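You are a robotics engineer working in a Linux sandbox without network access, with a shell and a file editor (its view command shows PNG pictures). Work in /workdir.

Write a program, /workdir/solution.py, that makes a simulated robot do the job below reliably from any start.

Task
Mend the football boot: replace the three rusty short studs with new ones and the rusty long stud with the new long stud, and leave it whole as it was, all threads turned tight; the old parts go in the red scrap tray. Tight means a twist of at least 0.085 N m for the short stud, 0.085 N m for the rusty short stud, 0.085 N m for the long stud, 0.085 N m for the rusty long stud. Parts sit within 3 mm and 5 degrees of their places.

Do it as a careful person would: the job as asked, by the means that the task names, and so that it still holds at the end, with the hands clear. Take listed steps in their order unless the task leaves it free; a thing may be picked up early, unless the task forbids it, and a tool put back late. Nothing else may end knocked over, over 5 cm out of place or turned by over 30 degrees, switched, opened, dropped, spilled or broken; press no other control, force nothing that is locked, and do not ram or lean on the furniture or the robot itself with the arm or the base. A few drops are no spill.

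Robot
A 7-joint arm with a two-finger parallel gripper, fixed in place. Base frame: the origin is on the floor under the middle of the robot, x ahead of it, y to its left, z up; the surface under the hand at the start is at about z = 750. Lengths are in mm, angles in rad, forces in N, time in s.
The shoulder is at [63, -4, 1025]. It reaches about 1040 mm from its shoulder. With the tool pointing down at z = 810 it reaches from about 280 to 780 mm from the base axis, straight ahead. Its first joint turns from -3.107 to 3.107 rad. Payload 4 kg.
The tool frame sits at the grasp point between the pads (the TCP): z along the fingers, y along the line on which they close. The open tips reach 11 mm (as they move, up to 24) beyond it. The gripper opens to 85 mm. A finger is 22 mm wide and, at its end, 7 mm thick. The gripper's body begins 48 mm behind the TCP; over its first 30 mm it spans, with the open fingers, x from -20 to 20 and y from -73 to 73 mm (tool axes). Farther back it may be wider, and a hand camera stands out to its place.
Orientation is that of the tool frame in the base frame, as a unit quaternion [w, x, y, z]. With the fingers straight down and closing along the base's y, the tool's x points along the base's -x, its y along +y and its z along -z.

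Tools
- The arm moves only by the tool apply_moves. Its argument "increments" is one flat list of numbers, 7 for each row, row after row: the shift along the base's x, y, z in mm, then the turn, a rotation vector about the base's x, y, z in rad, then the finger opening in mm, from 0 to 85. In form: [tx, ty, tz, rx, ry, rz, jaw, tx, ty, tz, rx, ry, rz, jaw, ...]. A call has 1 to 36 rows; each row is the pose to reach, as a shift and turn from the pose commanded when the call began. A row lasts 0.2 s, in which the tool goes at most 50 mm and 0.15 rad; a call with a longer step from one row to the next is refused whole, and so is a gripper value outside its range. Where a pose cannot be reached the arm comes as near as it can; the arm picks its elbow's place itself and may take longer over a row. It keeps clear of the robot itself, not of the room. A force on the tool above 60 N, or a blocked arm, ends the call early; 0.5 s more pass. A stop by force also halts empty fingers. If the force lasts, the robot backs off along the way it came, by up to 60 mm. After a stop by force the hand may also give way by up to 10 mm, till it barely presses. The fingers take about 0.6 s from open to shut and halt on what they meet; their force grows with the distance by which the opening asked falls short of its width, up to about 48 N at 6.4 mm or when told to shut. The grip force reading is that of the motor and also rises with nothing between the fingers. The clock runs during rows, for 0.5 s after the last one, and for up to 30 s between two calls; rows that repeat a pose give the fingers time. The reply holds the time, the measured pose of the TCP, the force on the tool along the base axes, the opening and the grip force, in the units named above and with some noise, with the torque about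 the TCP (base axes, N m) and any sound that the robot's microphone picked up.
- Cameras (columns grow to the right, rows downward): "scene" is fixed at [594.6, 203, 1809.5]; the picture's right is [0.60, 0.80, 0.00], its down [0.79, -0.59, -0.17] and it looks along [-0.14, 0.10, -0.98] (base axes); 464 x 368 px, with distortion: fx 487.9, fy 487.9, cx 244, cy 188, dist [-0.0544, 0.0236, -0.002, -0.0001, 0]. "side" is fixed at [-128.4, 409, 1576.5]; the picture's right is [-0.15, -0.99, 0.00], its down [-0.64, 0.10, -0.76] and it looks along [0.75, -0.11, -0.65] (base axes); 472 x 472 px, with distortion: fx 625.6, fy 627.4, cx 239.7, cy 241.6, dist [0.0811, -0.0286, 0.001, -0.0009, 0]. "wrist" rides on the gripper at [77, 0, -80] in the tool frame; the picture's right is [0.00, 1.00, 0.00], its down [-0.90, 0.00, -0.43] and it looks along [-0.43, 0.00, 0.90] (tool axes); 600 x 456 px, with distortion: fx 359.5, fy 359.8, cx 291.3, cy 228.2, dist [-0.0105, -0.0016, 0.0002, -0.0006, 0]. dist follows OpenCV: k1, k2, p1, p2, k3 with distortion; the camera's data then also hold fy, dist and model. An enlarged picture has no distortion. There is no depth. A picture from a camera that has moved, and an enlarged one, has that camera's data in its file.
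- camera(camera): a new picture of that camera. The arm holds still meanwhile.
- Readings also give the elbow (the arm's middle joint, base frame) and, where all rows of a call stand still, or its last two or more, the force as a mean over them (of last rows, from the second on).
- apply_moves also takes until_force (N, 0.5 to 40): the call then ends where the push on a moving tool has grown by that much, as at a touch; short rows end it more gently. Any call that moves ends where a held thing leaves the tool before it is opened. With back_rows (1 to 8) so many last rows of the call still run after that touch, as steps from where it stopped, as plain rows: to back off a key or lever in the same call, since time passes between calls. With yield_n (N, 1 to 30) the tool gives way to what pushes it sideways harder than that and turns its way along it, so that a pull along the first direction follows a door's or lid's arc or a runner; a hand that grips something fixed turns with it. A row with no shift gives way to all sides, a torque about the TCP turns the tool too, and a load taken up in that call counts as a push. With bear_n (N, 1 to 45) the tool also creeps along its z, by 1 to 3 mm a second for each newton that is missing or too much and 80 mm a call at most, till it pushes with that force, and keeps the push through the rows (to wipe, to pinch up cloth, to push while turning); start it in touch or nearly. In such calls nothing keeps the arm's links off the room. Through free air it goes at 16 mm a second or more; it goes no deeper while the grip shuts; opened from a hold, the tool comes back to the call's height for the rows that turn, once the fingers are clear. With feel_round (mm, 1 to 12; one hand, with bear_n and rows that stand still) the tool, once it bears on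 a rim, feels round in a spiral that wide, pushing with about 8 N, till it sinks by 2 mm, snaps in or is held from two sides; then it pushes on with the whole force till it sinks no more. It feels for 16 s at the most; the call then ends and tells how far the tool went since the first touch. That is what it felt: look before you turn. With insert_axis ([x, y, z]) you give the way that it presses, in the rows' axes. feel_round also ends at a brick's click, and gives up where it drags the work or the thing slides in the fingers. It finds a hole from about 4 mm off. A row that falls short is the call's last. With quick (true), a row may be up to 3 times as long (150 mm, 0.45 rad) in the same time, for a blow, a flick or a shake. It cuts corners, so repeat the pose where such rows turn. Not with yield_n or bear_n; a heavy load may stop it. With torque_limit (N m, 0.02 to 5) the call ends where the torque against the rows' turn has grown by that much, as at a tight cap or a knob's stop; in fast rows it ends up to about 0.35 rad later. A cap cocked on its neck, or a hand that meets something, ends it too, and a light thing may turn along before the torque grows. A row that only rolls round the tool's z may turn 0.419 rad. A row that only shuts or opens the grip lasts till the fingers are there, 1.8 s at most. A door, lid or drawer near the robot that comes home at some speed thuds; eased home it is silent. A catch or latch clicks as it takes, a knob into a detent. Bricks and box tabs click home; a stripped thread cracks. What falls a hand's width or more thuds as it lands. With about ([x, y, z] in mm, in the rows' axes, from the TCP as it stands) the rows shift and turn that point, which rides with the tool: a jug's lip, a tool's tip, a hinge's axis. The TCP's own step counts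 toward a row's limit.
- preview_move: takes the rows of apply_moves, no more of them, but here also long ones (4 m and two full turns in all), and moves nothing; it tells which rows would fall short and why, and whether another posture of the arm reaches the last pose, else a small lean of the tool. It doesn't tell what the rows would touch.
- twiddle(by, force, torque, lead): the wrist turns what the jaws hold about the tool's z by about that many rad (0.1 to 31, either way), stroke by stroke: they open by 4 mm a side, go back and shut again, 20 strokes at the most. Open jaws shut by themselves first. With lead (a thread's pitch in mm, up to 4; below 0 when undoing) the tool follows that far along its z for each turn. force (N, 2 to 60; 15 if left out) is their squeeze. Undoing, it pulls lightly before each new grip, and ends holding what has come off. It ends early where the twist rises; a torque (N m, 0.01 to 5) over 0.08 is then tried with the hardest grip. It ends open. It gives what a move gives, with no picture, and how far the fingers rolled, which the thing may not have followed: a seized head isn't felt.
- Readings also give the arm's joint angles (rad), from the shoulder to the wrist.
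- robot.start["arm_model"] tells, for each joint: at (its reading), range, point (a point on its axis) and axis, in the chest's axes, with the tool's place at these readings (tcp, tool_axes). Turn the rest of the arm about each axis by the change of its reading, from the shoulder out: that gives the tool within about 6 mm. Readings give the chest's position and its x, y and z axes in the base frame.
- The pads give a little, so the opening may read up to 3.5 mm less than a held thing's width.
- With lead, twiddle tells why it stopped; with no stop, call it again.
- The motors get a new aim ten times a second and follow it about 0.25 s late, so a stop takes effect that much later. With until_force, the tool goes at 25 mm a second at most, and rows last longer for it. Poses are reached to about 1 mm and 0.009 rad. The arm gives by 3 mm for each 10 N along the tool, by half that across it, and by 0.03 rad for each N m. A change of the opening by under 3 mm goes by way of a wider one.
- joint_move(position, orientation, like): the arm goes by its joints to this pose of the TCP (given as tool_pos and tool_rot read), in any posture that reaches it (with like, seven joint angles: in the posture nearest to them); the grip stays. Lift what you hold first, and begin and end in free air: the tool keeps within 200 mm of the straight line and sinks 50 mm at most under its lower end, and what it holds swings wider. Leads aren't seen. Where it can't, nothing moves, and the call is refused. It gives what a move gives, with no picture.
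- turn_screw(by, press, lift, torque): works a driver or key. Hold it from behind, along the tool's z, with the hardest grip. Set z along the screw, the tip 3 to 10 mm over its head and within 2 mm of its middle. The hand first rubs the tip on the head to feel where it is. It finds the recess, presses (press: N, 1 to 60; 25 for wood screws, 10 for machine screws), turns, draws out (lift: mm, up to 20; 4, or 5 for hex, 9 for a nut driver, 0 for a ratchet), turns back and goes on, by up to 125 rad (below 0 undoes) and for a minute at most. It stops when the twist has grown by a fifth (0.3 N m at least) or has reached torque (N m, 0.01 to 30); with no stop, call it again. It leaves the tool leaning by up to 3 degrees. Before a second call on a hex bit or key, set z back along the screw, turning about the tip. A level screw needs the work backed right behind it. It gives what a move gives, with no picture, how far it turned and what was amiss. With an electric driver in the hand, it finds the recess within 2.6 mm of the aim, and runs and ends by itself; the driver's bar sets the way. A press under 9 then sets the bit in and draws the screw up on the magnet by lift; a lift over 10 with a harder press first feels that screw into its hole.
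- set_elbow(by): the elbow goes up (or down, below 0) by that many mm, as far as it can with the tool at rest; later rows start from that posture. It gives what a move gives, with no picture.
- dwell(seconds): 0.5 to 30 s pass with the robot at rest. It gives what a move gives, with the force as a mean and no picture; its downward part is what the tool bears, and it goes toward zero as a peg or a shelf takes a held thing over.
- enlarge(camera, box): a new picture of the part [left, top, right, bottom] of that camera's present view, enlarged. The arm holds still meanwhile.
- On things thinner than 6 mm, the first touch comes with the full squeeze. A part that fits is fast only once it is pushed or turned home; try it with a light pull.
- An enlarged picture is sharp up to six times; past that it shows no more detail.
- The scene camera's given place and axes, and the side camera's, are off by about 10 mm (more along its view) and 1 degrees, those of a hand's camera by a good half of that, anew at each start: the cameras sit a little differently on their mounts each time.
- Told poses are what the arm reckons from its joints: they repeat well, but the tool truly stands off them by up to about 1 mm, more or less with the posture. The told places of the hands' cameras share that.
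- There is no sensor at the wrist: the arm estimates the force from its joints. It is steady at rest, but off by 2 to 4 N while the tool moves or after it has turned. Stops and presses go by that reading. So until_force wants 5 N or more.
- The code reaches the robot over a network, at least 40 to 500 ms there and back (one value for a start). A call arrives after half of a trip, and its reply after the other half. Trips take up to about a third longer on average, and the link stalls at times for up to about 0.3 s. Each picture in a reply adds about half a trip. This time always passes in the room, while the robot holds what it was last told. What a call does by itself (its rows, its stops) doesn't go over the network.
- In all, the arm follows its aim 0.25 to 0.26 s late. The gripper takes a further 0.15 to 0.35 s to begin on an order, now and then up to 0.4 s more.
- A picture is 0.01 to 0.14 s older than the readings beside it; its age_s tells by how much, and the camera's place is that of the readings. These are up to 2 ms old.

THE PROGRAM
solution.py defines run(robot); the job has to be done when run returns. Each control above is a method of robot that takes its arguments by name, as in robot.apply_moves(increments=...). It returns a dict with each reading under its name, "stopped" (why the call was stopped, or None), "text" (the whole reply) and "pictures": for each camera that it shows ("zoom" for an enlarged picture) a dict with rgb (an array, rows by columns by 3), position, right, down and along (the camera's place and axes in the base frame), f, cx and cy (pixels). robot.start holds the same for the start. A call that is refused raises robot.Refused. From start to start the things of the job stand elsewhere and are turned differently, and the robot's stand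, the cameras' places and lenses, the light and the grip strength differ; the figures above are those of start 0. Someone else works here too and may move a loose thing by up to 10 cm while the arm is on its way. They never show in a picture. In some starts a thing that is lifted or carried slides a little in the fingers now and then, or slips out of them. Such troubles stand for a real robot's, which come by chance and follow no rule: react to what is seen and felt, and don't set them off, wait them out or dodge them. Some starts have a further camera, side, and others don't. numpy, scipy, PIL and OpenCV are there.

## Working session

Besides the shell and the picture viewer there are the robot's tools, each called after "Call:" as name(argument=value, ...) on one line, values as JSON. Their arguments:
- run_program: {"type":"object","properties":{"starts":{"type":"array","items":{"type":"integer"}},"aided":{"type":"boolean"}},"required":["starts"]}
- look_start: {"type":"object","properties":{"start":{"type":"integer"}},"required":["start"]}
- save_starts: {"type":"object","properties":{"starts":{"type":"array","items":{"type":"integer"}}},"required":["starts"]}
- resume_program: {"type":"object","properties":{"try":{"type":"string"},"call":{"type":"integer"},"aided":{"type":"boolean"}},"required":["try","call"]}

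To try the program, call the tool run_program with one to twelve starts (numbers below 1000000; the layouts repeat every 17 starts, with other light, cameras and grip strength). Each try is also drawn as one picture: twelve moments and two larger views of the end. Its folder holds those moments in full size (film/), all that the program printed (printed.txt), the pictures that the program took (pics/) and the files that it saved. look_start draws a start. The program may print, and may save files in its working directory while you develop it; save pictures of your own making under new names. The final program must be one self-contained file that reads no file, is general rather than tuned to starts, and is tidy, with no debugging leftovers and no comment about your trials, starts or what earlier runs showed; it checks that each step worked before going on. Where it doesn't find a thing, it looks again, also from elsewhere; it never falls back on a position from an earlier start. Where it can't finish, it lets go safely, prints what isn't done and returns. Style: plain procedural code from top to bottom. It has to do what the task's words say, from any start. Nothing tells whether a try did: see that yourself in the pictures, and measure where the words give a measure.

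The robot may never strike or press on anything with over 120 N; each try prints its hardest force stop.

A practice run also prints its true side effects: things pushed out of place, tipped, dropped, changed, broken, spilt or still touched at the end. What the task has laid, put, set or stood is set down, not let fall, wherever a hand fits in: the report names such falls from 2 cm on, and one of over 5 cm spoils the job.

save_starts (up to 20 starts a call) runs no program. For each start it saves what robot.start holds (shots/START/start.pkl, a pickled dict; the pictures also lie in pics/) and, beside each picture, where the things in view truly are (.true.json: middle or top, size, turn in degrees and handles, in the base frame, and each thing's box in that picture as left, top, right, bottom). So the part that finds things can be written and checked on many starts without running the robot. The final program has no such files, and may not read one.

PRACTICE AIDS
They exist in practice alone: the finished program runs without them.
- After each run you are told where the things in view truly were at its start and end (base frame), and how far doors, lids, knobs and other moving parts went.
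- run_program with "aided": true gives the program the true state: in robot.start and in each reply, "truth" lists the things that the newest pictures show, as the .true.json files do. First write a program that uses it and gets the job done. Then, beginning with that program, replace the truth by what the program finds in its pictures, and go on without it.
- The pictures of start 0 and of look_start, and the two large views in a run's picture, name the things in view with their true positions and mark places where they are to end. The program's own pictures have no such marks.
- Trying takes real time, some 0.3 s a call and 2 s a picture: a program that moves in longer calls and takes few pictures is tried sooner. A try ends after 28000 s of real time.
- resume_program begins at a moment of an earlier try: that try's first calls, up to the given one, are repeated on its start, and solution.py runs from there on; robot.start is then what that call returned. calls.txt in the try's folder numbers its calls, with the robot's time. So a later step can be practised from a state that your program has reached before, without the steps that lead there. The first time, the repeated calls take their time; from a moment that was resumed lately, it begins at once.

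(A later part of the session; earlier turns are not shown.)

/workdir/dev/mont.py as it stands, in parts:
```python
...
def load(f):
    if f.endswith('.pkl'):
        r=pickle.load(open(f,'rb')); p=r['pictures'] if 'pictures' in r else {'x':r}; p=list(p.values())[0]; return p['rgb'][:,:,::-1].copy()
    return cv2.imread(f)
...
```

Call:
run_program(starts=[68,69,70,71,72,73,74,75,76,77,78,79], aided=false)

```text
start 68: the program ran to its end; ended at 4616 s after 1579 calls; force stops 0; side effects: none; picture: runs/024_start68/film.png
truly, at the start (base frame, mm): short stud middle [501.0, 268.0, 761.0], turned -145.0 degrees; short stud middle [422.0, 508.0, 775.0], turned -45.0 degrees; short stud middle [590.0, 327.0, 918.0], turned 45.0 degrees; short stud middle [470.0, 502.0, 775.0], turned -45.0 degrees; long stud middle [464.0, 550.0, 778.0], turned -45.0 degrees; long stud middle [534.0, 455.0, 922.0], turned 45.0 degrees; rusty short stud middle [631.0, 295.0, 918.0], turned 45.0 degrees; rusty short stud middle [664.0, 327.0, 918.0], turned 45.0 degrees; rusty short stud middle [631.0, 368.0, 918.0], turned 45.0 degrees; rusty long stud middle [504.0, 425.0, 922.0], turned 45.0 degrees; scrap tray top [694.0, 262.0, 754.0], turned 143.0 degrees; water mister trigger middle [390.0, 578.0, 915.0], turned to -0.0 degrees (shut 0.0, open 22.0)
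truly, at the end (base frame, mm): short stud middle [608.0, 151.0, 758.0], turned -74.0 degrees; short stud middle [631.0, 295.0, 918.0], turned -60.0 degrees; short stud middle [590.0, 327.0, 918.0], turned 45.0 degrees; short stud middle [664.0, 327.0, 918.0], turned -3.0 degrees; long stud middle [504.0, 425.0, 922.0], turned 0.0 degrees; long stud middle [534.0, 455.0, 922.0], turned 45.0 degrees; rusty short stud middle [671.0, 230.0, 762.0], turned 140.0 degrees; rusty short stud middle [706.0, 268.0, 763.0], turned 24.0 degrees; rusty short stud middle [702.0, 236.0, 765.0], turned 170.0 degrees; rusty long stud middle [730.0, 262.0, 768.0], turned -38.0 degrees; scrap tray top [695.0, 262.0, 754.0], turned 143.0 degrees; water mister trigger middle [390.0, 578.0, 915.0], turned to -0.0 degrees (shut 0.0, open 22.0); lid middle [627.0, 491.0, 838.0], turned 135.0 degrees; conditioner bottle pump middle [749.0, 368.0, 897.0], slid to -0.0 (shut 0.0, open 11.0); stud rack middle [446.0, 505.0, 760.0], turned -45.0 degrees; lid middle [658.0, 458.0, 811.0], turned 135.0 degrees
truly, parts that move: water mister trigger turns from 0 (shut) to 22 (open) degrees: -0 at the start, -0 to -0 on the way, -0 at the end; conditioner bottle pump slides from 0 (shut) to 11 (open) mm: -0 at the start, -0 to -0 on the way, -0 at the end; white foam cleaner bottle pump slides from 0 (shut) to 11 (open) mm: -0 at the start, -0 to -0 on the way, -0 at the end; amber soap bottle pump slides from 0 (shut) to 11 (open) mm: -0 at the start, -0 to -0 on the way, -0 at the end; acetone dish pump slides from 0 (shut) to 6 (open) mm: -0 at the start, -0 to -0 on the way, -0 at the end
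put in: the stud is no longer there
put in: the stud that is wanted is nowhere in sight
put in: the stud that is wanted is nowhere in sight
Not done for the short stud's socket at [632. 369. 920.]: it has no tight new stud.

start 69: the program ran to its end; ended at 2811 s after 719 calls; force stops 0; side effects: none; picture: runs/024_start69/film.png
truly, at the start (base frame, mm): short stud middle [334.0, -335.0, 761.0], turned 58.0 degrees; short stud middle [489.0, -313.0, 775.0], turned -135.0 degrees; short stud middle [292.0, -484.0, 918.0], turned -45.0 degrees; short stud middle [483.0, -361.0, 775.0], turned -135.0 degrees; long stud middle [531.0, -356.0, 778.0], turned -135.0 degrees; long stud middle [420.0, -428.0, 922.0], turned -45.0 degrees; rusty short stud middle [260.0, -525.0, 918.0], turned -45.0 degrees; rusty short stud middle [292.0, -558.0, 918.0], turned -45.0 degrees; rusty short stud middle [333.0, -525.0, 918.0], turned -45.0 degrees; rusty long stud middle [389.0, -398.0, 922.0], turned -45.0 degrees; scrap tray top [193.0, -585.0, 754.0], turned -125.0 degrees; water mister trigger middle [543.0, -284.0, 915.0], turned to -0.0 degrees (shut 0.0, open 22.0); conditioner bottle pump middle [333.0, -643.0, 897.0], slid to -0.0 (shut 0.0, open 11.0); amber soap bottle pump middle [578.0, -395.0, 907.0], slid to -0.0 (shut 0.0, open 11.0); lid middle [456.0, -521.0, 838.0], turned 45.0 degrees; lid middle [562.0, -461.0, 901.0], turned -30.0 degrees
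truly, at the end (base frame, mm): short stud middle [333.0, -525.0, 918.0], turned 89.0 degrees; short stud middle [292.0, -558.0, 918.0], turned -100.0 degrees; short stud middle [292.0, -484.0, 918.0], turned -45.0 degrees; short stud middle [260.0, -525.0, 918.0], turned -39.0 degrees; long stud middle [389.0, -398.0, 922.0], turned -148.0 degrees; long stud middle [420.0, -428.0, 922.0], turned -45.0 degrees; rusty short stud middle [190.0, -605.0, 763.0], turned 74.0 degrees; rusty short stud middle [170.0, -561.0, 765.0], turned 41.0 degrees; rusty short stud middle [159.0, -579.0, 763.0], turned 153.0 degrees; rusty long stud middle [202.0, -588.0, 762.0], turned 87.0 degrees; scrap tray top [193.0, -586.0, 754.0], turned -125.0 degrees; water mister trigger middle [543.0, -284.0, 915.0], turned to -0.0 degrees (shut 0.0, open 22.0); conditioner bottle pump middle [333.0, -643.0, 897.0], slid to -0.0 (shut 0.0, open 11.0); lid middle [456.0, -521.0, 838.0], turned 45.0 degrees; lid middle [423.0, -552.0, 811.0], turned 45.0 degrees; amber soap bottle pump middle [578.0, -395.0, 907.0], slid to -0.0 (shut 0.0, open 11.0)
truly, parts that move: water mister trigger turns from 0 (shut) to 22 (open) degrees: -0 at the start, -0 to -0 on the way, -0 at the end; conditioner bottle pump slides from 0 (shut) to 11 (open) mm: -0 at the start, -0 to -0 on the way, -0 at the end; amber soap bottle pump slides from 0 (shut) to 11 (open) mm: -0 at the start, -0 to -0 on the way, -0 at the end; acetone dish pump slides from 0 (shut) to 6 (open) mm: -0 at the start, -0 to -0 on the way, -0 at the end; white foam cleaner bottle pump slides from 0 (shut) to 11 (open) mm: -0 at the start, -0 to -0 on the way, -0 at the end

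start 70: the program ran to its end; ended at 2840 s after 759 calls; force stops 0; side effects: none; picture: runs/024_start70/film.png
truly, at the start (base frame, mm): short stud middle [513.0, 152.0, 761.0], turned 89.0 degrees; short stud middle [559.0, 233.0, 775.0], turned -90.0 degrees; short stud middle [549.0, -36.0, 918.0], turned 0.0 degrees; short stud middle [589.0, 195.0, 775.0], turned -90.0 degrees; long stud middle [619.0, 233.0, 778.0], turned -90.0 degrees; long stud middle [599.0, 94.0, 922.0], turned 0.0 degrees; rusty short stud middle [555.0, -88.0, 918.0], turned 0.0 degrees; rusty short stud middle [601.0, -88.0, 918.0], turned 0.0 degrees; rusty short stud middle [607.0, -36.0, 918.0], turned 0.0 degrees; rusty long stud middle [556.0, 94.0, 922.0], turned 0.0 degrees; scrap tray top [582.0, -205.0, 754.0], turned -90.0 degrees; conditioner bottle pump middle [690.0, -119.0, 897.0], slid to -0.0 (shut 0.0, open 11.0); white foam cleaner bottle pump middle [720.0, -246.0, 947.0], slid to -0.0 (shut 0.0, open 11.0); lid middle [746.0, -153.0, 921.0], turned 78.0 degrees; white foam cleaner bottle middle [719.0, -245.0, 864.0], turned 100.0 degrees; conditioner bottle middle [688.0, -118.0, 813.0], turned 110.0 degrees
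truly, at the end (base frame, mm): short stud middle [607.0, -36.0, 918.0], turned 0.0 degrees; short stud middle [555.0, -88.0, 918.0], turned -20.0 degrees; short stud middle [549.0, -36.0, 918.0], turned 0.0 degrees; short stud middle [601.0, -88.0, 918.0], turned -48.0 degrees; long stud middle [556.0, 94.0, 922.0], turned -68.0 degrees; long stud middle [599.0, 94.0, 922.0], turned 0.0 degrees; rusty short stud middle [550.0, -207.0, 765.0], turned 97.0 degrees; rusty short stud middle [612.0, -216.0, 765.0], turned -81.0 degrees; rusty short stud middle [576.0, -215.0, 765.0], turned 8.0 degrees; rusty long stud middle [596.0, -206.0, 763.0], turned 47.0 degrees; scrap tray top [583.0, -205.0, 754.0], turned -90.0 degrees; water mister trigger middle [585.0, 283.0, 915.0], turned to -0.0 degrees (shut 0.0, open 22.0); lid middle [690.0, 54.0, 838.0], turned 90.0 degrees; conditioner bottle pump middle [690.0, -119.0, 897.0], slid to -0.0 (shut 0.0, open 11.0); amber soap bottle pump middle [688.0, 230.0, 907.0], slid to -0.0 (shut 0.0, open 11.0); lid middle [689.0, 9.0, 811.0], turned 90.0 degrees
truly, parts that move: conditioner bottle pump slides from 0 (shut) to 11 (open) mm: -0 at the start, -0 to -0 on the way, -0 at the end; white foam cleaner bottle pump slides from 0 (shut) to 11 (open) mm: -0 at the start, -0 to -0 on the way, -0 at the end; water mister trigger turns from 0 (shut) to 22 (open) degrees: -0 at the start, -0 to -0 on the way, -0 at the end; amber soap bottle pump slides from 0 (shut) to 11 (open) mm: -0 at the start, -0 to -0 on the way, -0 at the end; acetone dish pump slides from 0 (shut) to 6 (open) mm: -0 at the start, -0 to -0 on the way, -0 at the end

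start 71: the program ran to its end; ended at 2821 s after 679 calls; force stops 0; side effects: none; picture: runs/024_start71/film.png
truly, at the start (base frame, mm): short stud middle [582.0, 216.0, 761.0], turned -149.0 degrees; short stud middle [424.0, 444.0, 775.0], turned -50.0 degrees; short stud middle [590.0, 257.0, 918.0], turned 45.0 degrees; short stud middle [471.0, 434.0, 775.0], turned -50.0 degrees; long stud middle [470.0, 482.0, 778.0], turned -50.0 degrees; long stud middle [534.0, 384.0, 922.0], turned 45.0 degrees; rusty short stud middle [631.0, 224.0, 918.0], turned 45.0 degrees; rusty short stud middle [664.0, 257.0, 918.0], turned 45.0 degrees; rusty short stud middle [631.0, 298.0, 918.0], turned 45.0 degrees; rusty long stud middle [504.0, 354.0, 922.0], turned 45.0 degrees; scrap tray top [733.0, 161.0, 754.0], turned -45.0 degrees; water mister trigger middle [390.0, 508.0, 915.0], turned to -0.0 degrees (shut 0.0, open 22.0); white water mister middle [372.0, 526.0, 854.0], turned 135.0 degrees; amber soap bottle pump middle [501.0, 543.0, 907.0], slid to -0.0 (shut 0.0, open 11.0)
truly, at the end (base frame, mm): short stud middle [664.0, 257.0, 918.0], turned -110.0 degrees; short stud middle [631.0, 224.0, 918.0], turned -10.0 degrees; short stud middle [590.0, 257.0, 918.0], turned 45.0 degrees; short stud middle [631.0, 298.0, 918.0], turned -63.0 degrees; long stud middle [504.0, 354.0, 922.0], turned -70.0 degrees; long stud middle [534.0, 384.0, 922.0], turned 45.0 degrees; rusty short stud middle [717.0, 134.0, 765.0], turned 131.0 degrees; rusty short stud middle [749.0, 154.0, 765.0], turned 43.0 degrees; rusty short stud middle [741.0, 177.0, 765.0], turned 15.0 degrees; rusty long stud middle [700.0, 154.0, 768.0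], turned 14.0 degrees; scrap tray top [735.0, 161.0, 754.0], turned -45.0 degrees; water mister trigger middle [390.0, 508.0, 915.0], turned to -0.0 degrees (shut 0.0, open 22.0); conditioner bottle pump middle [749.0, 298.0, 897.0], slid to -0.0 (shut 0.0, open 11.0); lid middle [627.0, 420.0, 838.0], turned 135.0 degrees; lid middle [658.0, 387.0, 811.0], turned 135.0 degrees; lid middle [684.0, 358.0, 811.0], turned 135.0 degrees
truly, parts that move: water mister trigger turns from 0 (shut) to 22 (open) degrees: -0 at the start, -0 to -0 on the way, -0 at the end; amber soap bottle pump slides from 0 (shut) to 11 (open) mm: -0 at the start, -0 to -0 on the way, -0 at the end; conditioner bottle pump slides from 0 (shut) to 11 (open) mm: -0 at the start, -0 to -0 on the way, -0 at the end; white foam cleaner bottle pump slides from 0 (shut) to 11 (open) mm: -0 at the start, -0 to -0 on the way, -0 at the end; acetone dish pump slides from 0 (shut) to 6 (open) mm: -0 at the start, -0 to -0 on the way, -0 at the end

start 72: the program ran to its end; ended at 2834 s after 725 calls; force stops 0; side effects: none; picture: runs/024_start72/film.png
truly, at the start (base frame, mm): short stud middle [592.0, 219.0, 761.0], turned 24.0 degrees; short stud middle [665.0, 164.0, 775.0], turned -94.0 degrees; short stud middle [649.0, -86.0, 918.0], turned 0.0 degrees; short stud middle [692.0, 124.0, 775.0], turned -94.0 degrees; long stud middle [724.0, 159.0, 778.0], turned -94.0 degrees; long stud middle [699.0, 44.0, 922.0], turned 0.0 degrees; rusty short stud middle [655.0, -138.0, 918.0], turned 0.0 degrees; rusty short stud middle [701.0, -138.0, 918.0], turned 0.0 degrees; rusty short stud middle [707.0, -86.0, 918.0], turned 0.0 degrees; rusty long stud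 middle [656.0, 44.0, 922.0], turned 0.0 degrees; scrap tray top [580.0, -180.0, 754.0], turned 70.0 degrees; red scrap tray middle [580.0, -180.0, 764.0], turned 70.0 degrees; conditioner bottle pump middle [790.0, -169.0, 897.0], slid to -0.0 (shut 0.0, open 11.0)
truly, at the end (base frame, mm): short stud middle [655.0, -138.0, 918.0], turned 10.0 degrees; short stud middle [701.0, -138.0, 918.0], turned -49.0 degrees; short stud middle [649.0, -86.0, 918.0], turned 0.0 degrees; short stud middle [707.0, -86.0, 918.0], turned -80.0 degrees; long stud middle [656.0, 44.0, 922.0], turned -130.0 degrees; long stud middle [699.0, 44.0, 922.0], turned 0.0 degrees; rusty short stud middle [570.0, -189.0, 765.0], turned -21.0 degrees; rusty short stud middle [571.0, -156.0, 765.0], turned -17.0 degrees; rusty short stud middle [597.0, -186.0, 762.0], turned 46.0 degrees; rusty long stud middle [544.0, -178.0, 768.0], turned 10.0 degrees; scrap tray top [581.0, -180.0, 754.0], turned 70.0 degrees; water mister trigger middle [685.0, 233.0, 915.0], turned to -0.0 degrees (shut 0.0, open 22.0); red scrap tray middle [581.0, -180.0, 764.0], turned 70.0 degrees; lid middle [790.0, 4.0, 838.0], turned 90.0 degrees; conditioner bottle pump middle [790.0, -169.0, 897.0], slid to -0.0 (shut 0.0, open 11.0); stud rack middle [678.0, 144.0, 760.0], turned -94.0 degrees
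truly, parts that move: conditioner bottle pump slides from 0 (shut) to 11 (open) mm: -0 at the start, -0 to -0 on the way, -0 at the end; water mister trigger turns from 0 (shut) to 22 (open) degrees: -0 at the start, -0 to -0 on the way, -0 at the end; amber soap bottle pump slides from 0 (shut) to 11 (open) mm: -0 at the start, -0 to -0 on the way, -0 at the end; acetone dish pump slides from 0 (shut) to 6 (open) mm: -0 at the start, -0 to -0 on the way, -0 at the end; white foam cleaner bottle pump slides from 0 (shut) to 11 (open) mm: -0 at the start, -0 to -0 on the way, -0 at the end

start 73: the program ran to its end; ended at 2901 s after 674 calls; force stops 0; side effects: none; picture: runs/024_start73/film.png
truly, at the start (base frame, mm): short stud middle [560.0, -185.0, 761.0], turned 59.0 degrees; short stud middle [609.0, 119.0, 775.0], turned -84.0 degrees; short stud middle [599.0, -136.0, 918.0], turned 0.0 degrees; short stud middle [642.0, 84.0, 775.0], turned -84.0 degrees; long stud middle [668.0, 125.0, 778.0], turned -84.0 degrees; long stud middle [650.0, -6.0, 922.0], turned 0.0 degrees; rusty short stud middle [605.0, -188.0, 918.0], turned 0.0 degrees; rusty short stud middle [651.0, -188.0, 918.0], turned 0.0 degrees; rusty short stud middle [657.0, -136.0, 918.0], turned 0.0 degrees; rusty long stud middle [607.0, -6.0, 922.0], turned 0.0 degrees; scrap tray top [632.0, -305.0, 754.0], turned -90.0 degrees
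truly, at the end (base frame, mm): short stud middle [657.0, -136.0, 918.0], turned 80.0 degrees; short stud middle [605.0, -188.0, 918.0], turned -40.0 degrees; short stud middle [599.0, -136.0, 918.0], turned 0.0 degrees; short stud middle [651.0, -188.0, 918.0], turned -40.0 degrees; long stud middle [607.0, -6.0, 922.0], turned -40.0 degrees; long stud middle [650.0, -6.0, 922.0], turned 0.0 degrees; rusty short stud middle [653.0, -315.0, 765.0], turned -88.0 degrees; rusty short stud middle [632.0, -297.0, 762.0], turned -166.0 degrees; rusty short stud middle [622.0, -315.0, 765.0], turned 1.0 degrees; rusty long stud middle [597.0, -307.0, 768.0], turned 30.0 degrees; scrap tray top [634.0, -306.0, 754.0], turned -90.0 degrees; water mister trigger middle [635.0, 183.0, 915.0], turned to -0.0 degrees (shut 0.0, open 22.0); conditioner bottle pump middle [740.0, -219.0, 897.0], slid to -0.0 (shut 0.0, open 11.0); lid middle [741.0, -46.0, 838.0], turned 90.0 degrees; lid middle [739.0, -91.0, 811.0], turned 90.0 degrees; lid middle [737.0, -131.0, 811.0], turned 90.0 degrees
truly, parts that move: conditioner bottle pump slides from 0 (shut) to 11 (open) mm: -0 at the start, -0 to -0 on the way, -0 at the end; water mister trigger turns from 0 (shut) to 22 (open) degrees: -0 at the start, -0 to -0 on the way, -0 at the end; amber soap bottle pump slides from 0 (shut) to 11 (open) mm: -0 at the start, -0 to -0 on the way, -0 at the end; acetone dish pump slides from 0 (shut) to 6 (open) mm: -0 at the start, -0 to -0 on the way, -0 at the end; white foam cleaner bottle pump slides from 0 (shut) to 11 (open) mm: -0 at the start, -0 to -0 on the way, -0 at the end

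start 74: the program ran to its end; ended at 3167 s after 832 calls; force stops 0; side effects: none; picture: runs/024_start74/film.png
truly, at the start (base frame, mm): short stud middle [527.0, -217.0, 761.0], turned -111.0 degrees; short stud middle [607.0, 62.0, 775.0], turned -96.0 degrees; short stud middle [599.0, -186.0, 918.0], turned 0.0 degrees; short stud middle [633.0, 22.0, 775.0], turned -96.0 degrees; long stud middle [666.0, 57.0, 778.0], turned -96.0 degrees; long stud middle [650.0, -56.0, 922.0], turned 0.0 degrees; rusty short stud middle [605.0, -238.0, 918.0], turned 0.0 degrees; rusty short stud middle [651.0, -238.0, 918.0], turned 0.0 degrees; rusty short stud middle [657.0, -186.0, 918.0], turned 0.0 degrees; rusty long stud middle [607.0, -56.0, 922.0], turned 0.0 degrees; scrap tray top [538.0, -308.0, 754.0], turned -169.0 degrees; conditioner bottle pump middle [740.0, -269.0, 897.0], slid to -0.0 (shut 0.0, open 11.0); red scrap tray middle [538.0, -308.0, 764.0], turned -169.0 degrees; water mister trigger middle [635.0, 133.0, 915.0], turned to -0.0 degrees (shut 0.0, open 22.0); lid middle [741.0, -96.0, 838.0], turned 90.0 degrees; lid middle [737.0, -181.0, 811.0], turned 90.0 degrees
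truly, at the end (base frame, mm): short stud middle [605.0, -238.0, 918.0], turned 18.0 degrees; short stud middle [651.0, -238.0, 918.0], turned -70.0 degrees; short stud middle [599.0, -186.0, 918.0], turned 0.0 degrees; short stud middle [657.0, -186.0, 918.0], turned -100.0 degrees; long stud middle [607.0, -56.0, 922.0], turned -120.0 degrees; long stud middle [650.0, -56.0, 922.0], turned 0.0 degrees; rusty short stud middle [534.0, -317.0, 765.0], turned -94.0 degrees; rusty short stud middle [525.0, -280.0, 765.0], turned -1.0 degrees; rusty short stud middle [564.0, -323.0, 765.0], turned 88.0 degrees; rusty long stud middle [543.0, -341.0, 768.0], turned -65.0 degrees; scrap tray top [539.0, -309.0, 754.0], turned -169.0 degrees; water mister trigger middle [635.0, 133.0, 915.0], turned to -0.0 degrees (shut 0.0, open 22.0); lid middle [741.0, -96.0, 838.0], turned 90.0 degrees; conditioner bottle pump middle [740.0, -269.0, 897.0], slid to -0.0 (shut 0.0, open 11.0); red scrap tray middle [539.0, -309.0, 764.0], turned -169.0 degrees; stud rack middle [620.0, 42.0, 760.0], turned -96.0 degrees
truly, parts that move: conditioner bottle pump slides from 0 (shut) to 11 (open) mm: -0 at the start, -0 to -0 on the way, -0 at the end; water mister trigger turns from 0 (shut) to 22 (open) degrees: -0 at the start, -0 to -0 on the way, -0 at the end; amber soap bottle pump slides from 0 (shut) to 11 (open) mm: -0 at the start, -0 to -0 on the way, -0 at the end; acetone dish pump slides from 0 (shut) to 6 (open) mm: -0 at the start, -0 to -0 on the way, -0 at the end; white foam cleaner bottle pump slides from 0 (shut) to 11 (open) mm: -0 at the start, -0 to -0 on the way, -0 at the end

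start 75: the program ran to its end; ended at 2980 s after 830 calls; force stops 0; side effects: none; picture: runs/024_start75/film.png
truly, at the start (base frame, mm): short stud middle [462.0, 199.0, 761.0], turned 159.0 degrees; short stud middle [556.0, 175.0, 775.0], turned -87.0 degrees; short stud middle [549.0, -86.0, 918.0], turned 0.0 degrees; short stud middle [588.0, 139.0, 775.0], turned -87.0 degrees; long stud middle [616.0, 179.0, 778.0], turned -87.0 degrees; long stud middle [599.0, 44.0, 922.0], turned 0.0 degrees; rusty short stud middle [555.0, -138.0, 918.0], turned 0.0 degrees; rusty short stud middle [601.0, -138.0, 918.0], turned 0.0 degrees; rusty short stud middle [607.0, -86.0, 918.0], turned 0.0 degrees; rusty long stud middle [556.0, 44.0, 922.0], turned 0.0 degrees; scrap tray top [444.0, -51.0, 754.0], turned 133.0 degrees; red scrap tray middle [444.0, -51.0, 764.0], turned 133.0 degrees; conditioner bottle pump middle [690.0, -169.0, 897.0], slid to -0.0 (shut 0.0, open 11.0)
truly, at the end (base frame, mm): short stud middle [555.0, -138.0, 918.0], turned -160.0 degrees; short stud middle [601.0, -138.0, 918.0], turned 130.0 degrees; short stud middle [549.0, -86.0, 918.0], turned 0.0 degrees; short stud middle [607.0, -86.0, 918.0], turned -90.0 degrees; long stud middle [556.0, 44.0, 922.0], turned -112.0 degrees; long stud middle [599.0, 44.0, 922.0], turned 0.0 degrees; rusty short stud middle [442.0, -42.0, 765.0], turned 23.0 degrees; rusty short stud middle [415.0, -66.0, 765.0], turned -41.0 degrees; rusty short stud middle [460.0, -19.0, 765.0], turned 148.0 degrees; rusty long stud middle [461.0, -67.0, 768.0], turned 170.0 degrees; scrap tray top [444.0, -51.0, 754.0], turned 133.0 degrees; red scrap tray middle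 [444.0, -51.0, 764.0], turned 133.0 degrees; water mister trigger middle [585.0, 233.0, 915.0], turned to -0.0 degrees (shut 0.0, open 22.0); conditioner bottle pump middle [690.0, -169.0, 897.0], slid to -0.0 (shut 0.0, open 11.0); lid middle [690.0, 4.0, 838.0], turned 90.0 degrees; lid middle [689.0, -41.0, 811.0], turned 90.0 degrees
truly, parts that move: conditioner bottle pump slides from 0 (shut) to 11 (open) mm: -0 at the start, -0 to -0 on the way, -0 at the end; water mister trigger turns from 0 (shut) to 22 (open) degrees: -0 at the start, -0 to -0 on the way, -0 at the end; white foam cleaner bottle pump slides from 0 (shut) to 11 (open) mm: -0 at the start, -0 to -0 on the way, -0 at the end; amber soap bottle pump slides from 0 (shut) to 11 (open) mm: -0 at the start, -0 to -0 on the way, -0 at the end; acetone dish pump slides from 0 (shut) to 6 (open) mm: -0 at the start, -0 to -0 on the way, -0 at the end
put in: the stud is no longer there
put in: the hand finds no room
put in: the hand finds no room

start 76: the program ran to its end; ended at 2737 s after 696 calls; force stops 0; side effects: none; picture: runs/024_start76/film.png
truly, at the start (base frame, mm): short stud middle [480.0, -210.0, 761.0], turned -65.0 degrees; short stud middle [561.0, 60.0, 775.0], turned -93.0 degrees; short stud middle [549.0, -186.0, 918.0], turned 0.0 degrees; short stud middle [589.0, 21.0, 775.0], turned -93.0 degrees; long stud middle [621.0, 57.0, 778.0], turned -93.0 degrees; long stud middle [600.0, -56.0, 922.0], turned 0.0 degrees; rusty short stud middle [555.0, -238.0, 918.0], turned 0.0 degrees; rusty short stud middle [601.0, -238.0, 918.0], turned 0.0 degrees; rusty short stud middle [607.0, -186.0, 918.0], turned 0.0 degrees; rusty long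 stud middle [557.0, -56.0, 922.0], turned 0.0 degrees; scrap tray top [589.0, -323.0, 754.0], turned -179.0 degrees
truly, at the end (base frame, mm): short stud middle [601.0, -238.0, 918.0], turned 0.0 degrees; short stud middle [555.0, -238.0, 918.0], turned -40.0 degrees; short stud middle [549.0, -186.0, 918.0], turned 0.0 degrees; short stud middle [607.0, -186.0, 918.0], turned -101.0 degrees; long stud middle [557.0, -56.0, 922.0], turned -130.0 degrees; long stud middle [600.0, -56.0, 922.0], turned 0.0 degrees; rusty short stud middle [582.0, -341.0, 763.0], turned -42.0 degrees; rusty short stud middle [589.0, -363.0, 762.0], turned -41.0 degrees; rusty short stud middle [585.0, -302.0, 763.0], turned -29.0 degrees; rusty long stud middle [604.0, -342.0, 762.0], turned 59.0 degrees; scrap tray top [589.0, -323.0, 754.0], turned -179.0 degrees; water mister trigger middle [585.0, 133.0, 915.0], turned to -0.0 degrees (shut 0.0, open 22.0); conditioner bottle pump middle [690.0, -269.0, 897.0], slid to -0.0 (shut 0.0, open 11.0); lid middle [691.0, -96.0, 838.0], turned 90.0 degrees; lid middle [689.0, -141.0, 811.0], turned 90.0 degrees; lid middle [687.0, -181.0, 811.0], turned 90.0 degrees
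truly, parts that move: conditioner bottle pump slides from 0 (shut) to 11 (open) mm: -0 at the start, -0 to -0 on the way, -0 at the end; water mister trigger turns from 0 (shut) to 22 (open) degrees: -0 at the start, -0 to -0 on the way, -0 at the end; white foam cleaner bottle pump slides from 0 (shut) to 11 (open) mm: -0 at the start, -0 to -0 on the way, -0 at the end; acetone dish pump slides from 0 (shut) to 6 (open) mm: -0 at the start, -0 to -0 on the way, -0 at the end; amber soap bottle pump slides from 0 (shut) to 11 (open) mm: -0 at the start, -0 to -0 on the way, -0 at the end

start 77: the program ran to its end; ended at 3141 s after 824 calls; force stops 0; side effects: none; picture: runs/024_start77/film.png
truly, at the start (base frame, mm): short stud middle [549.0, 118.0, 761.0], turned -103.0 degrees; short stud middle [617.0, 124.0, 775.0], turned -90.0 degrees; short stud middle [599.0, -136.0, 918.0], turned 0.0 degrees; short stud middle [647.0, 86.0, 775.0], turned -90.0 degrees; long stud middle [677.0, 124.0, 778.0], turned -90.0 degrees; long stud middle [650.0, -6.0, 922.0], turned 0.0 degrees; rusty short stud middle [605.0, -188.0, 918.0], turned 0.0 degrees; rusty short stud middle [651.0, -188.0, 918.0], turned 0.0 degrees; rusty short stud middle [657.0, -136.0, 918.0], turned 0.0 degrees; rusty long stud middle [607.0, -6.0, 922.0], turned 0.0 degrees; scrap tray top [509.0, -202.0, 754.0], turned -33.0 degrees; water mister trigger middle [635.0, 183.0, 915.0], turned to -0.0 degrees (shut 0.0, open 22.0); white water mister middle [635.0, 209.0, 854.0], turned 90.0 degrees; amber soap bottle pump middle [738.0, 130.0, 907.0], slid to -0.0 (shut 0.0, open 11.0); lid middle [773.0, 71.0, 901.0], turned 15.0 degrees; stud rack middle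 [632.0, 105.0, 760.0], turned -90.0 degrees
truly, at the end (base frame, mm): short stud middle [651.0, -188.0, 918.0], turned -50.0 degrees; short stud middle [605.0, -188.0, 918.0], turned -50.0 degrees; short stud middle [599.0, -136.0, 918.0], turned 0.0 degrees; short stud middle [657.0, -136.0, 918.0], turned -40.0 degrees; long stud middle [607.0, -6.0, 922.0], turned -111.0 degrees; long stud middle [650.0, -6.0, 922.0], turned 0.0 degrees; rusty short stud middle [496.0, -230.0, 765.0], turned 153.0 degrees; rusty short stud middle [506.0, -189.0, 765.0], turned 37.0 degrees; rusty short stud middle [526.0, -213.0, 765.0], turned 66.0 degrees; rusty long stud middle [519.0, -166.0, 768.0], turned -80.0 degrees; scrap tray top [510.0, -202.0, 754.0], turned -33.0 degrees; red scrap tray middle [510.0, -202.0, 764.0], turned -33.0 degrees; conditioner bottle pump middle [740.0, -219.0, 897.0], slid to -0.0 (shut 0.0, open 11.0); water mister trigger middle [635.0, 183.0, 915.0], turned to -0.0 degrees (shut 0.0, open 22.0); lid middle [741.0, -46.0, 838.0], turned 90.0 degrees; lid middle [739.0, -91.0, 811.0], turned 90.0 degrees
truly, parts that move: water mister trigger turns from 0 (shut) to 22 (open) degrees: -0 at the start, -0 to -0 on the way, -0 at the end; amber soap bottle pump slides from 0 (shut) to 11 (open) mm: -0 at the start, -0 to -0 on the way, -0 at the end; conditioner bottle pump slides from 0 (shut) to 11 (open) mm: -0 at the start, -0 to -0 on the way, -0 at the end; white foam cleaner bottle pump slides from 0 (shut) to 11 (open) mm: -0 at the start, -0 to -0 on the way, -0 at the end; acetone dish pump slides from 0 (shut) to 6 (open) mm: -0 at the start, -0 to -0 on the way, -0 at the end

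start 78: the program ran to its end; ended at 2850 s after 795 calls; force stops 0; side effects: none; picture: runs/024_start78/film.png
truly, at the start (base frame, mm): short stud middle [502.0, 103.0, 761.0], turned -80.0 degrees; short stud middle [570.0, 107.0, 775.0], turned -93.0 degrees; short stud middle [549.0, -136.0, 918.0], turned 0.0 degrees; short stud middle [598.0, 67.0, 775.0], turned -93.0 degrees; long stud middle [630.0, 104.0, 778.0], turned -93.0 degrees; long stud middle [600.0, -6.0, 922.0], turned 0.0 degrees; rusty short stud middle [555.0, -188.0, 918.0], turned 0.0 degrees; rusty short stud middle [601.0, -188.0, 918.0], turned 0.0 degrees; rusty short stud middle [607.0, -136.0, 918.0], turned 0.0 degrees; rusty long stud middle [557.0, -6.0, 922.0], turned 0.0 degrees; scrap tray top [465.0, -194.0, 754.0], turned 66.0 degrees; water mister trigger middle [585.0, 183.0, 915.0], turned to -0.0 degrees (shut 0.0, open 22.0); white water mister middle [585.0, 209.0, 854.0], turned 90.0 degrees; amber soap bottle pump middle [688.0, 130.0, 907.0], slid to -0.0 (shut 0.0, open 11.0); sole brush middle [590.0, 380.0, 767.0], turned 95.0 degrees; lid middle [723.0, 71.0, 901.0], turned 15.0 degrees
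truly, at the end (base frame, mm): short stud middle [607.0, -136.0, 918.0], turned 170.0 degrees; short stud middle [601.0, -188.0, 918.0], turned -50.0 degrees; short stud middle [549.0, -136.0, 918.0], turned 0.0 degrees; short stud middle [555.0, -188.0, 918.0], turned -29.0 degrees; long stud middle [557.0, -6.0, 922.0], turned -108.0 degrees; long stud middle [600.0, -6.0, 922.0], turned 0.0 degrees; rusty short stud middle [466.0, -171.0, 765.0], turned -23.0 degrees; rusty short stud middle [428.0, -177.0, 763.0], turned 54.0 degrees; rusty short stud middle [452.0, -195.0, 762.0], turned 159.0 degrees; rusty long stud middle [480.0, -210.0, 762.0], turned 53.0 degrees; scrap tray top [465.0, -194.0, 754.0], turned 66.0 degrees; red scrap tray middle [465.0, -194.0, 764.0], turned 66.0 degrees; water mister trigger middle [585.0, 183.0, 915.0], turned to -0.0 degrees (shut 0.0, open 22.0); conditioner bottle pump middle [690.0, -219.0, 897.0], slid to -0.0 (shut 0.0, open 11.0); lid middle [691.0, -46.0, 838.0], turned 90.0 degrees; lid middle [689.0, -91.0, 811.0], turned 90.0 degrees
truly, parts that move: water mister trigger turns from 0 (shut) to 22 (open) degrees: -0 at the start, -0 to -0 on the way, -0 at the end; amber soap bottle pump slides from 0 (shut) to 11 (open) mm: -0 at the start, -0 to -0 on the way, -0 at the end; conditioner bottle pump slides from 0 (shut) to 11 (open) mm: -0 at the start, -0 to -0 on the way, -0 at the end; acetone dish pump slides from 0 (shut) to 6 (open) mm: -0 at the start, -0 to -0 on the way, -0 at the end; white foam cleaner bottle pump slides from 0 (shut) to 11 (open) mm: -0 at the start, -0 to -0 on the way, -0 at the end
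put in: the stud is no longer there

start 79: the program ran to its end; ended at 3099 s after 806 calls; force stops 0; side effects: none; picture: runs/024_start79/film.png
truly, at the start (base frame, mm): short stud middle [596.0, 134.0, 759.0], turned -110.0 degrees; short stud middle [658.0, 221.0, 775.0], turned -90.0 degrees; short stud middle [649.0, -36.0, 918.0], turned 0.0 degrees; short stud middle [688.0, 183.0, 775.0], turned -90.0 degrees; long stud middle [718.0, 221.0, 778.0], turned -90.0 degrees; long stud middle [699.0, 94.0, 922.0], turned 0.0 degrees; rusty short stud middle [655.0, -88.0, 918.0], turned 0.0 degrees; rusty short stud middle [701.0, -88.0, 918.0], turned 0.0 degrees; rusty short stud middle [707.0, -36.0, 918.0], turned 0.0 degrees; rusty long stud middle [656.0, 94.0, 922.0], turned 0.0 degrees; scrap tray top [682.0, -205.0, 754.0], turned -90.0 degrees
truly, at the end (base frame, mm): short stud middle [655.0, -88.0, 918.0], turned 30.0 degrees; short stud middle [701.0, -88.0, 918.0], turned -170.0 degrees; short stud middle [649.0, -36.0, 918.0], turned 0.0 degrees; short stud middle [707.0, -36.0, 918.0], turned -78.0 degrees; long stud middle [656.0, 94.0, 922.0], turned -81.0 degrees; long stud middle [699.0, 94.0, 922.0], turned 0.0 degrees; rusty short stud middle [676.0, -215.0, 765.0], turned 11.0 degrees; rusty short stud middle [705.0, -206.0, 765.0], turned -48.0 degrees; rusty short stud middle [649.0, -208.0, 765.0], turned 101.0 degrees; rusty long stud middle [696.0, -232.0, 768.0], turned -50.0 degrees; scrap tray top [684.0, -205.0, 754.0], turned -90.0 degrees; water mister trigger middle [685.0, 283.0, 915.0], turned to -0.0 degrees (shut 0.0, open 22.0); conditioner bottle pump middle [790.0, -119.0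, 897.0], slid to -0.0 (shut 0.0, open 11.0); lid middle [790.0, 54.0, 838.0], turned 90.0 degrees; lid middle [789.0, 9.0, 811.0], turned 90.0 degrees; lid middle [787.0, -31.0, 811.0], turned 90.0 degrees
truly, parts that move: conditioner bottle pump slides from 0 (shut) to 11 (open) mm: -0 at the start, -0 to -0 on the way, -0 at the end; water mister trigger turns from 0 (shut) to 22 (open) degrees: -0 at the start, -0 to -0 on the way, -0 at the end; amber soap bottle pump slides from 0 (shut) to 11 (open) mm: -0 at the start, -0 to -0 on the way, -0 at the end; acetone dish pump slides from 0 (shut) to 6 (open) mm: -0 at the start, -0 to -0 on the way, -0 at the end; white foam cleaner bottle pump slides from 0 (shut) to 11 (open) mm: -0 at the start, -0 to -0 on the way, -0 at the end
```

```bash
cd /workdir && cmp solution.py my/bak/solution_024.py && echo same; ls runs/024_start68 | head; cat runs/024_start68/printed.txt; head -5 runs/024_start68/calls.txt; cat dev/t44.py | head -40
```

```text
same
calls.txt
film
film.png
pics
printed.txt
solution.py
put in: the stud is no longer there
put in: the stud that is wanted is nowhere in sight
put in: the stud that is wanted is nowhere in sight
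Not done for the short stud's socket at [632. 369. 920.]: it has no tight new stud.
1 1.4 s apply_moves
2 2.7 s apply_moves
3 3.1 s camera
4 9.9 s joint_move
5 11.7 s apply_moves
import sys,json,glob,numpy as np,re
run,t0,t1=sys.argv[1],float(sys.argv[2]),float(sys.argv[3])
calls=[l.split() for l in open(f'/workdir/runs/{run}/calls.txt')]
pics=sorted(glob.glob(f'/workdir/runs/{run}/pics/*zoom*.json'),key=lambda f:int(re.search(r'/(\d+)_',f.split('pics')[1]).group(1)))
k=0; row=[]; last=0
for c in calls:
    t=float(c[1]); 
    if c[3]=='enlarge':
        f=pics[k] if k<len(pics) else None; k+=1
        if t0<=t<=t1 and f:
            j=json.load(open(f)); print(' '.join(row)); row=[]
            print('  #',c[0],t,f.split('/')[-1],np.round(j['position']).tolist(),np.round(j['along'],2).tolist(),round(j['f']),end=' | ')
    elif t0<=t<=t1: row.append('%s:%s%.1f'%(c[0],{'apply_moves':'m','preview_move':'p','twiddle':'T'}.get(c[3],c[3]),t-last))
    last=t
print(' '.join(row))
```

View /workdir/runs/024_start68/film.png

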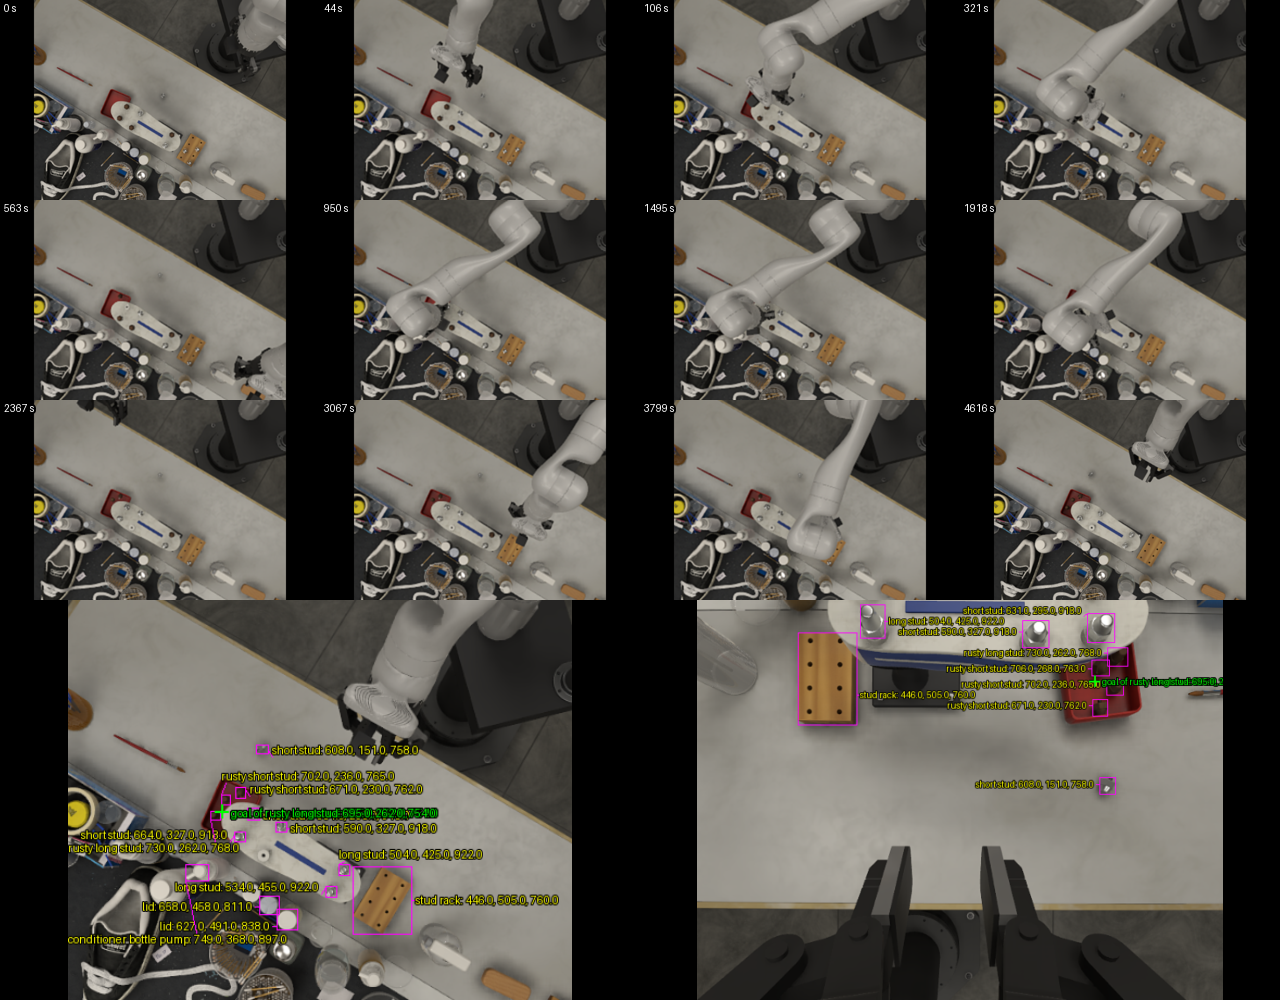

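View /workdir/runs/024_start75/film.png

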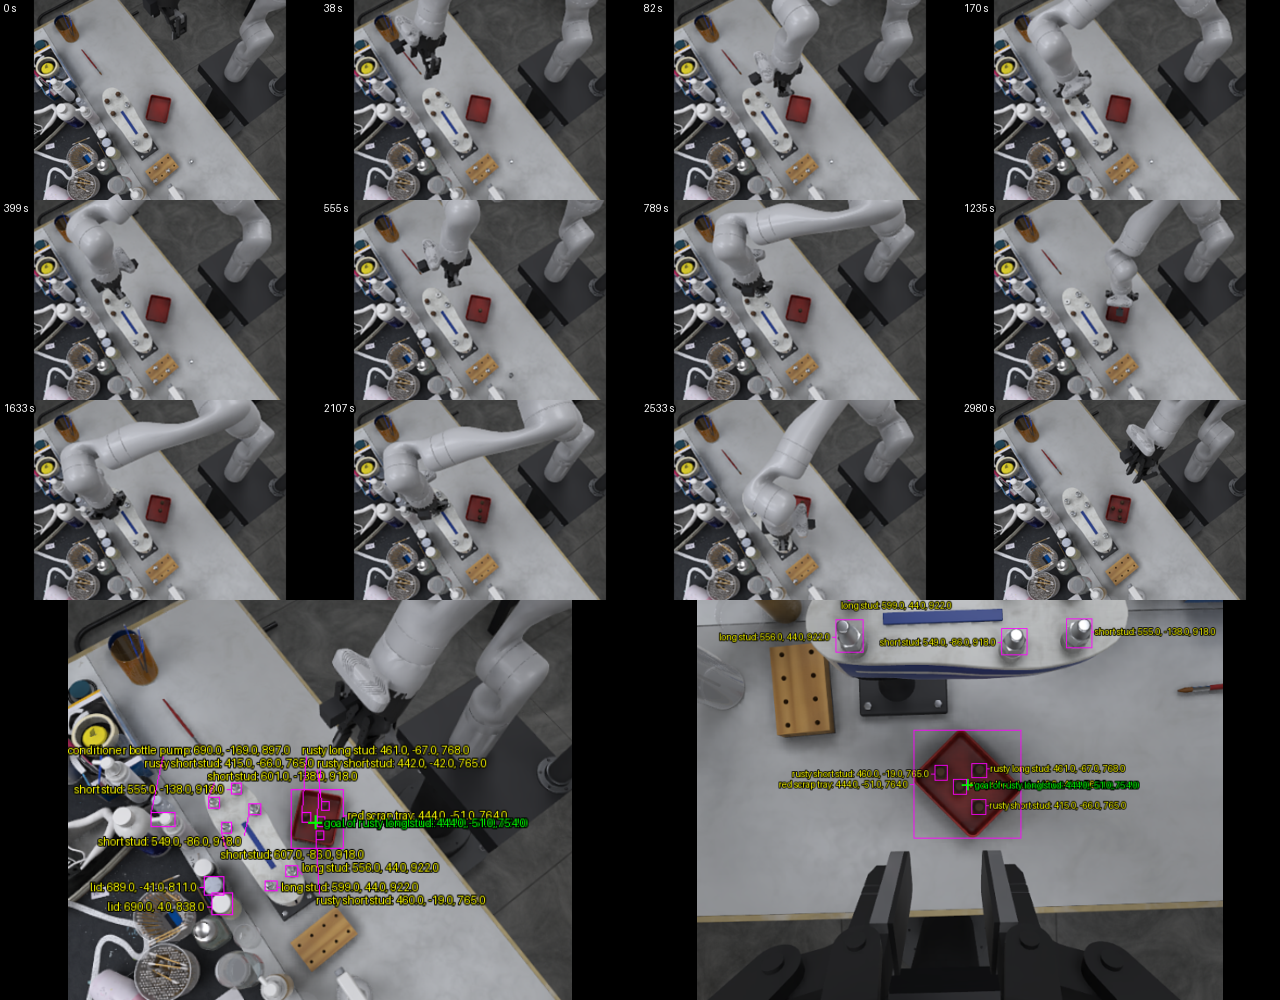

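```bash
cd /workdir && timeout 100 python3 - <<'EOF'
import json,glob,re,numpy as np
from PIL import Image
run='runs/024_start68'
calls=[l.split() for l in open(run+'/calls.txt')]
en=[c for c in calls if c[3]=='enlarge']
pics=sorted(glob.glob(run+'/pics/*zoom*.json'),key=lambda f:int(re.search(r'/(\d+)_',f.split('pics')[1]).group(1)))
print(len(en),len(pics))
keep=[]
for name,P in (('start',np.array([501,268,761.])),('end',np.array([608,151,758.]))):
    print(name)
    for c,f in zip(en,pics):
        j=json.load(open(f)); d=P-np.array(j['position'])
        z=d@j['along']; fx=j.get('f',j.get('fx'))
        u=fx*(d@j['right'])/z+j['cx']; v=fx*(d@j['down'])/z+j['cy']
        im=Image.open(f.replace('.json','.png')); W,H=im.size
        if z>0 and 0<u<W and 0<v<H and fx>900:
            print('  ',c[0],c[1],f.split('/')[-1],round(fx),round(u),round(v),(W,H)); keep.append((c[1],f))
ims=[Image.open(f.replace('.json','.png')).resize((300,228)) for t,f in keep[:24]]
if ims:
    from PIL import ImageDraw
    sheet=Image.new('RGB',(1200,228*((len(ims)+3)//4)))
    for i,(im,(t,f)) in enumerate(zip(ims,keep)):
        ImageDraw.Draw(im).text((4,4),t+' s',fill=(255,255,0)); sheet.paste(im,(300*(i%4),228*(i//4)))
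    sheet.save('my/s68_looks.png')
EOF
```

```text
599 599
start
   13 20.7 016_zoom.json 916 408 34 (600, 453)
   145 488.4 175_zoom.json 2139 341 237 (600, 453)
   147 491.6 177_zoom.json 2139 342 252 (600, 453)
   151 505.7 182_zoom.json 1596 330 209 (600, 453)
   1541 4367.1 1608_zoom.json 1523 322 447 (600, 453)
end
   251 682.3 287_zoom.json 1507 240 392 (600, 453)
   1414 4106.1 1480_zoom.json 2139 360 201 (600, 453)
   1416 4108.8 1482_zoom.json 2139 358 205 (600, 453)
   1464 4191.9 1530_zoom.json 2139 337 259 (600, 453)
   1466 4195.6 1532_zoom.json 2139 345 255 (600, 453)
```

View /workdir/my/s68_looks.png

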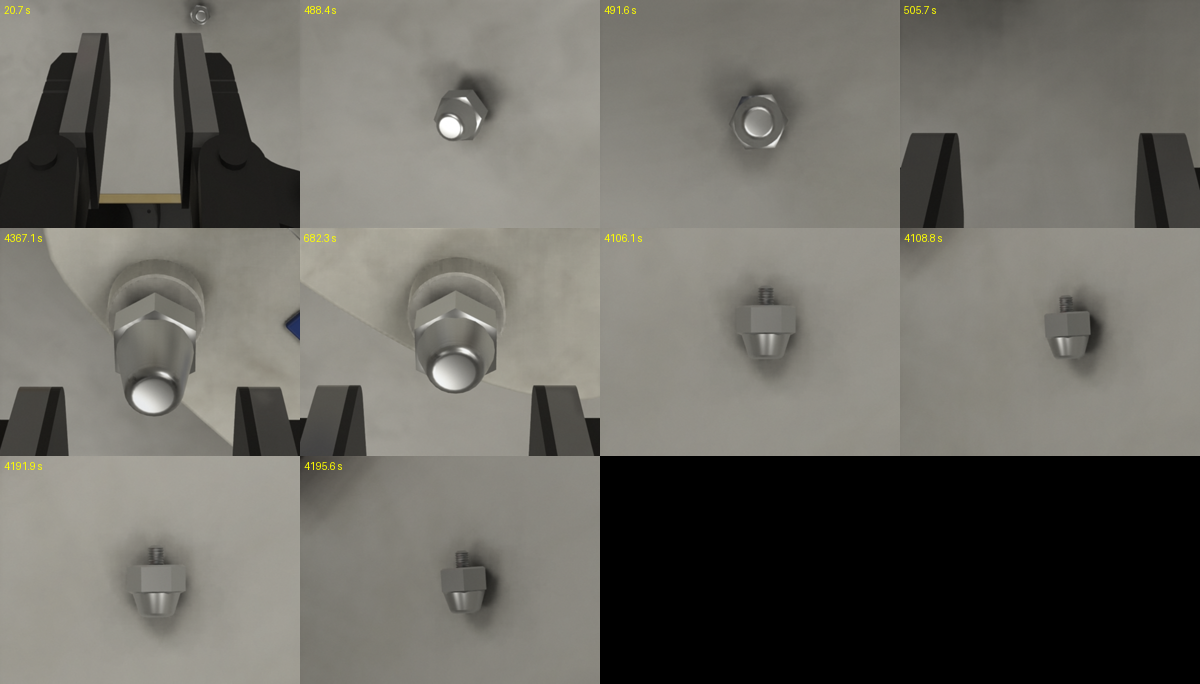

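```bash
cd /workdir && timeout 100 python3 - <<'EOF'
import json,glob,re,numpy as np
from PIL import Image, ImageDraw
run='runs/024_start68'
calls=[l.split() for l in open(run+'/calls.txt')]
en=[c for c in calls if c[3]=='enlarge']
pics=sorted(glob.glob(run+'/pics/*zoom*.json'),key=lambda f:int(re.search(r'/(\d+)_',f.split('pics')[1]).group(1)))
P=np.array([608,151,758.]); out=[]
for c,f in zip(en,pics):
    j=json.load(open(f)); d=P-np.array(j['position']); z=d@j['along']; fx=j['f']
    u=fx*(d@j['right'])/z+j['cx']; v=fx*(d@j['down'])/z+j['cy']
    if z>0 and 20<u<580 and 20<v<300 and fx<900: out.append((float(c[1]),f,u,v))
print([round(o[0]) for o in out])
sel=[];last=-99
for o in out:
    if o[0]-last>60: sel.append(o); last=o[0]
sheet=Image.new('RGB',(1200,200*((len(sel)+5)//6)))
for i,(t,f,u,v) in enumerate(sel):
    im=Image.open(f.replace('.json','.png')).crop((int(u-50),int(v-50),int(u+50),int(v+50))).resize((200,200))
    ImageDraw.Draw(im).text((4,4),'%d s'%t,fill=(255,0,0)); sheet.paste(im,(200*(i%6),200*(i//6)))
sheet.save('my/s68_place.png')
EOF
```

```text
[30, 37, 44, 51, 58, 436, 466, 515, 522, 529, 536, 542, 1230, 1263, 1928, 1957, 2050, 2057, 2064, 2071, 2078, 2335, 2337, 2340, 2342, 2344, 2347, 2349, 2351, 2354, 2356, 2358, 2360, 2363, 2365, 2367, 2369, 2372, 2374, 2376, 2822, 2829, 2836, 2843, 2849, 2985, 2992, 2999, 3006, 3013, 3224, 3226, 3228, 3231, 3233, 3235, 3238, 3240, 3242, 3245, 3247, 3249, 3251, 3254, 3256, 3258, 3261, 3263, 3265, 3996, 4027, 4124, 4132, 4139, 4146, 4153]
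```

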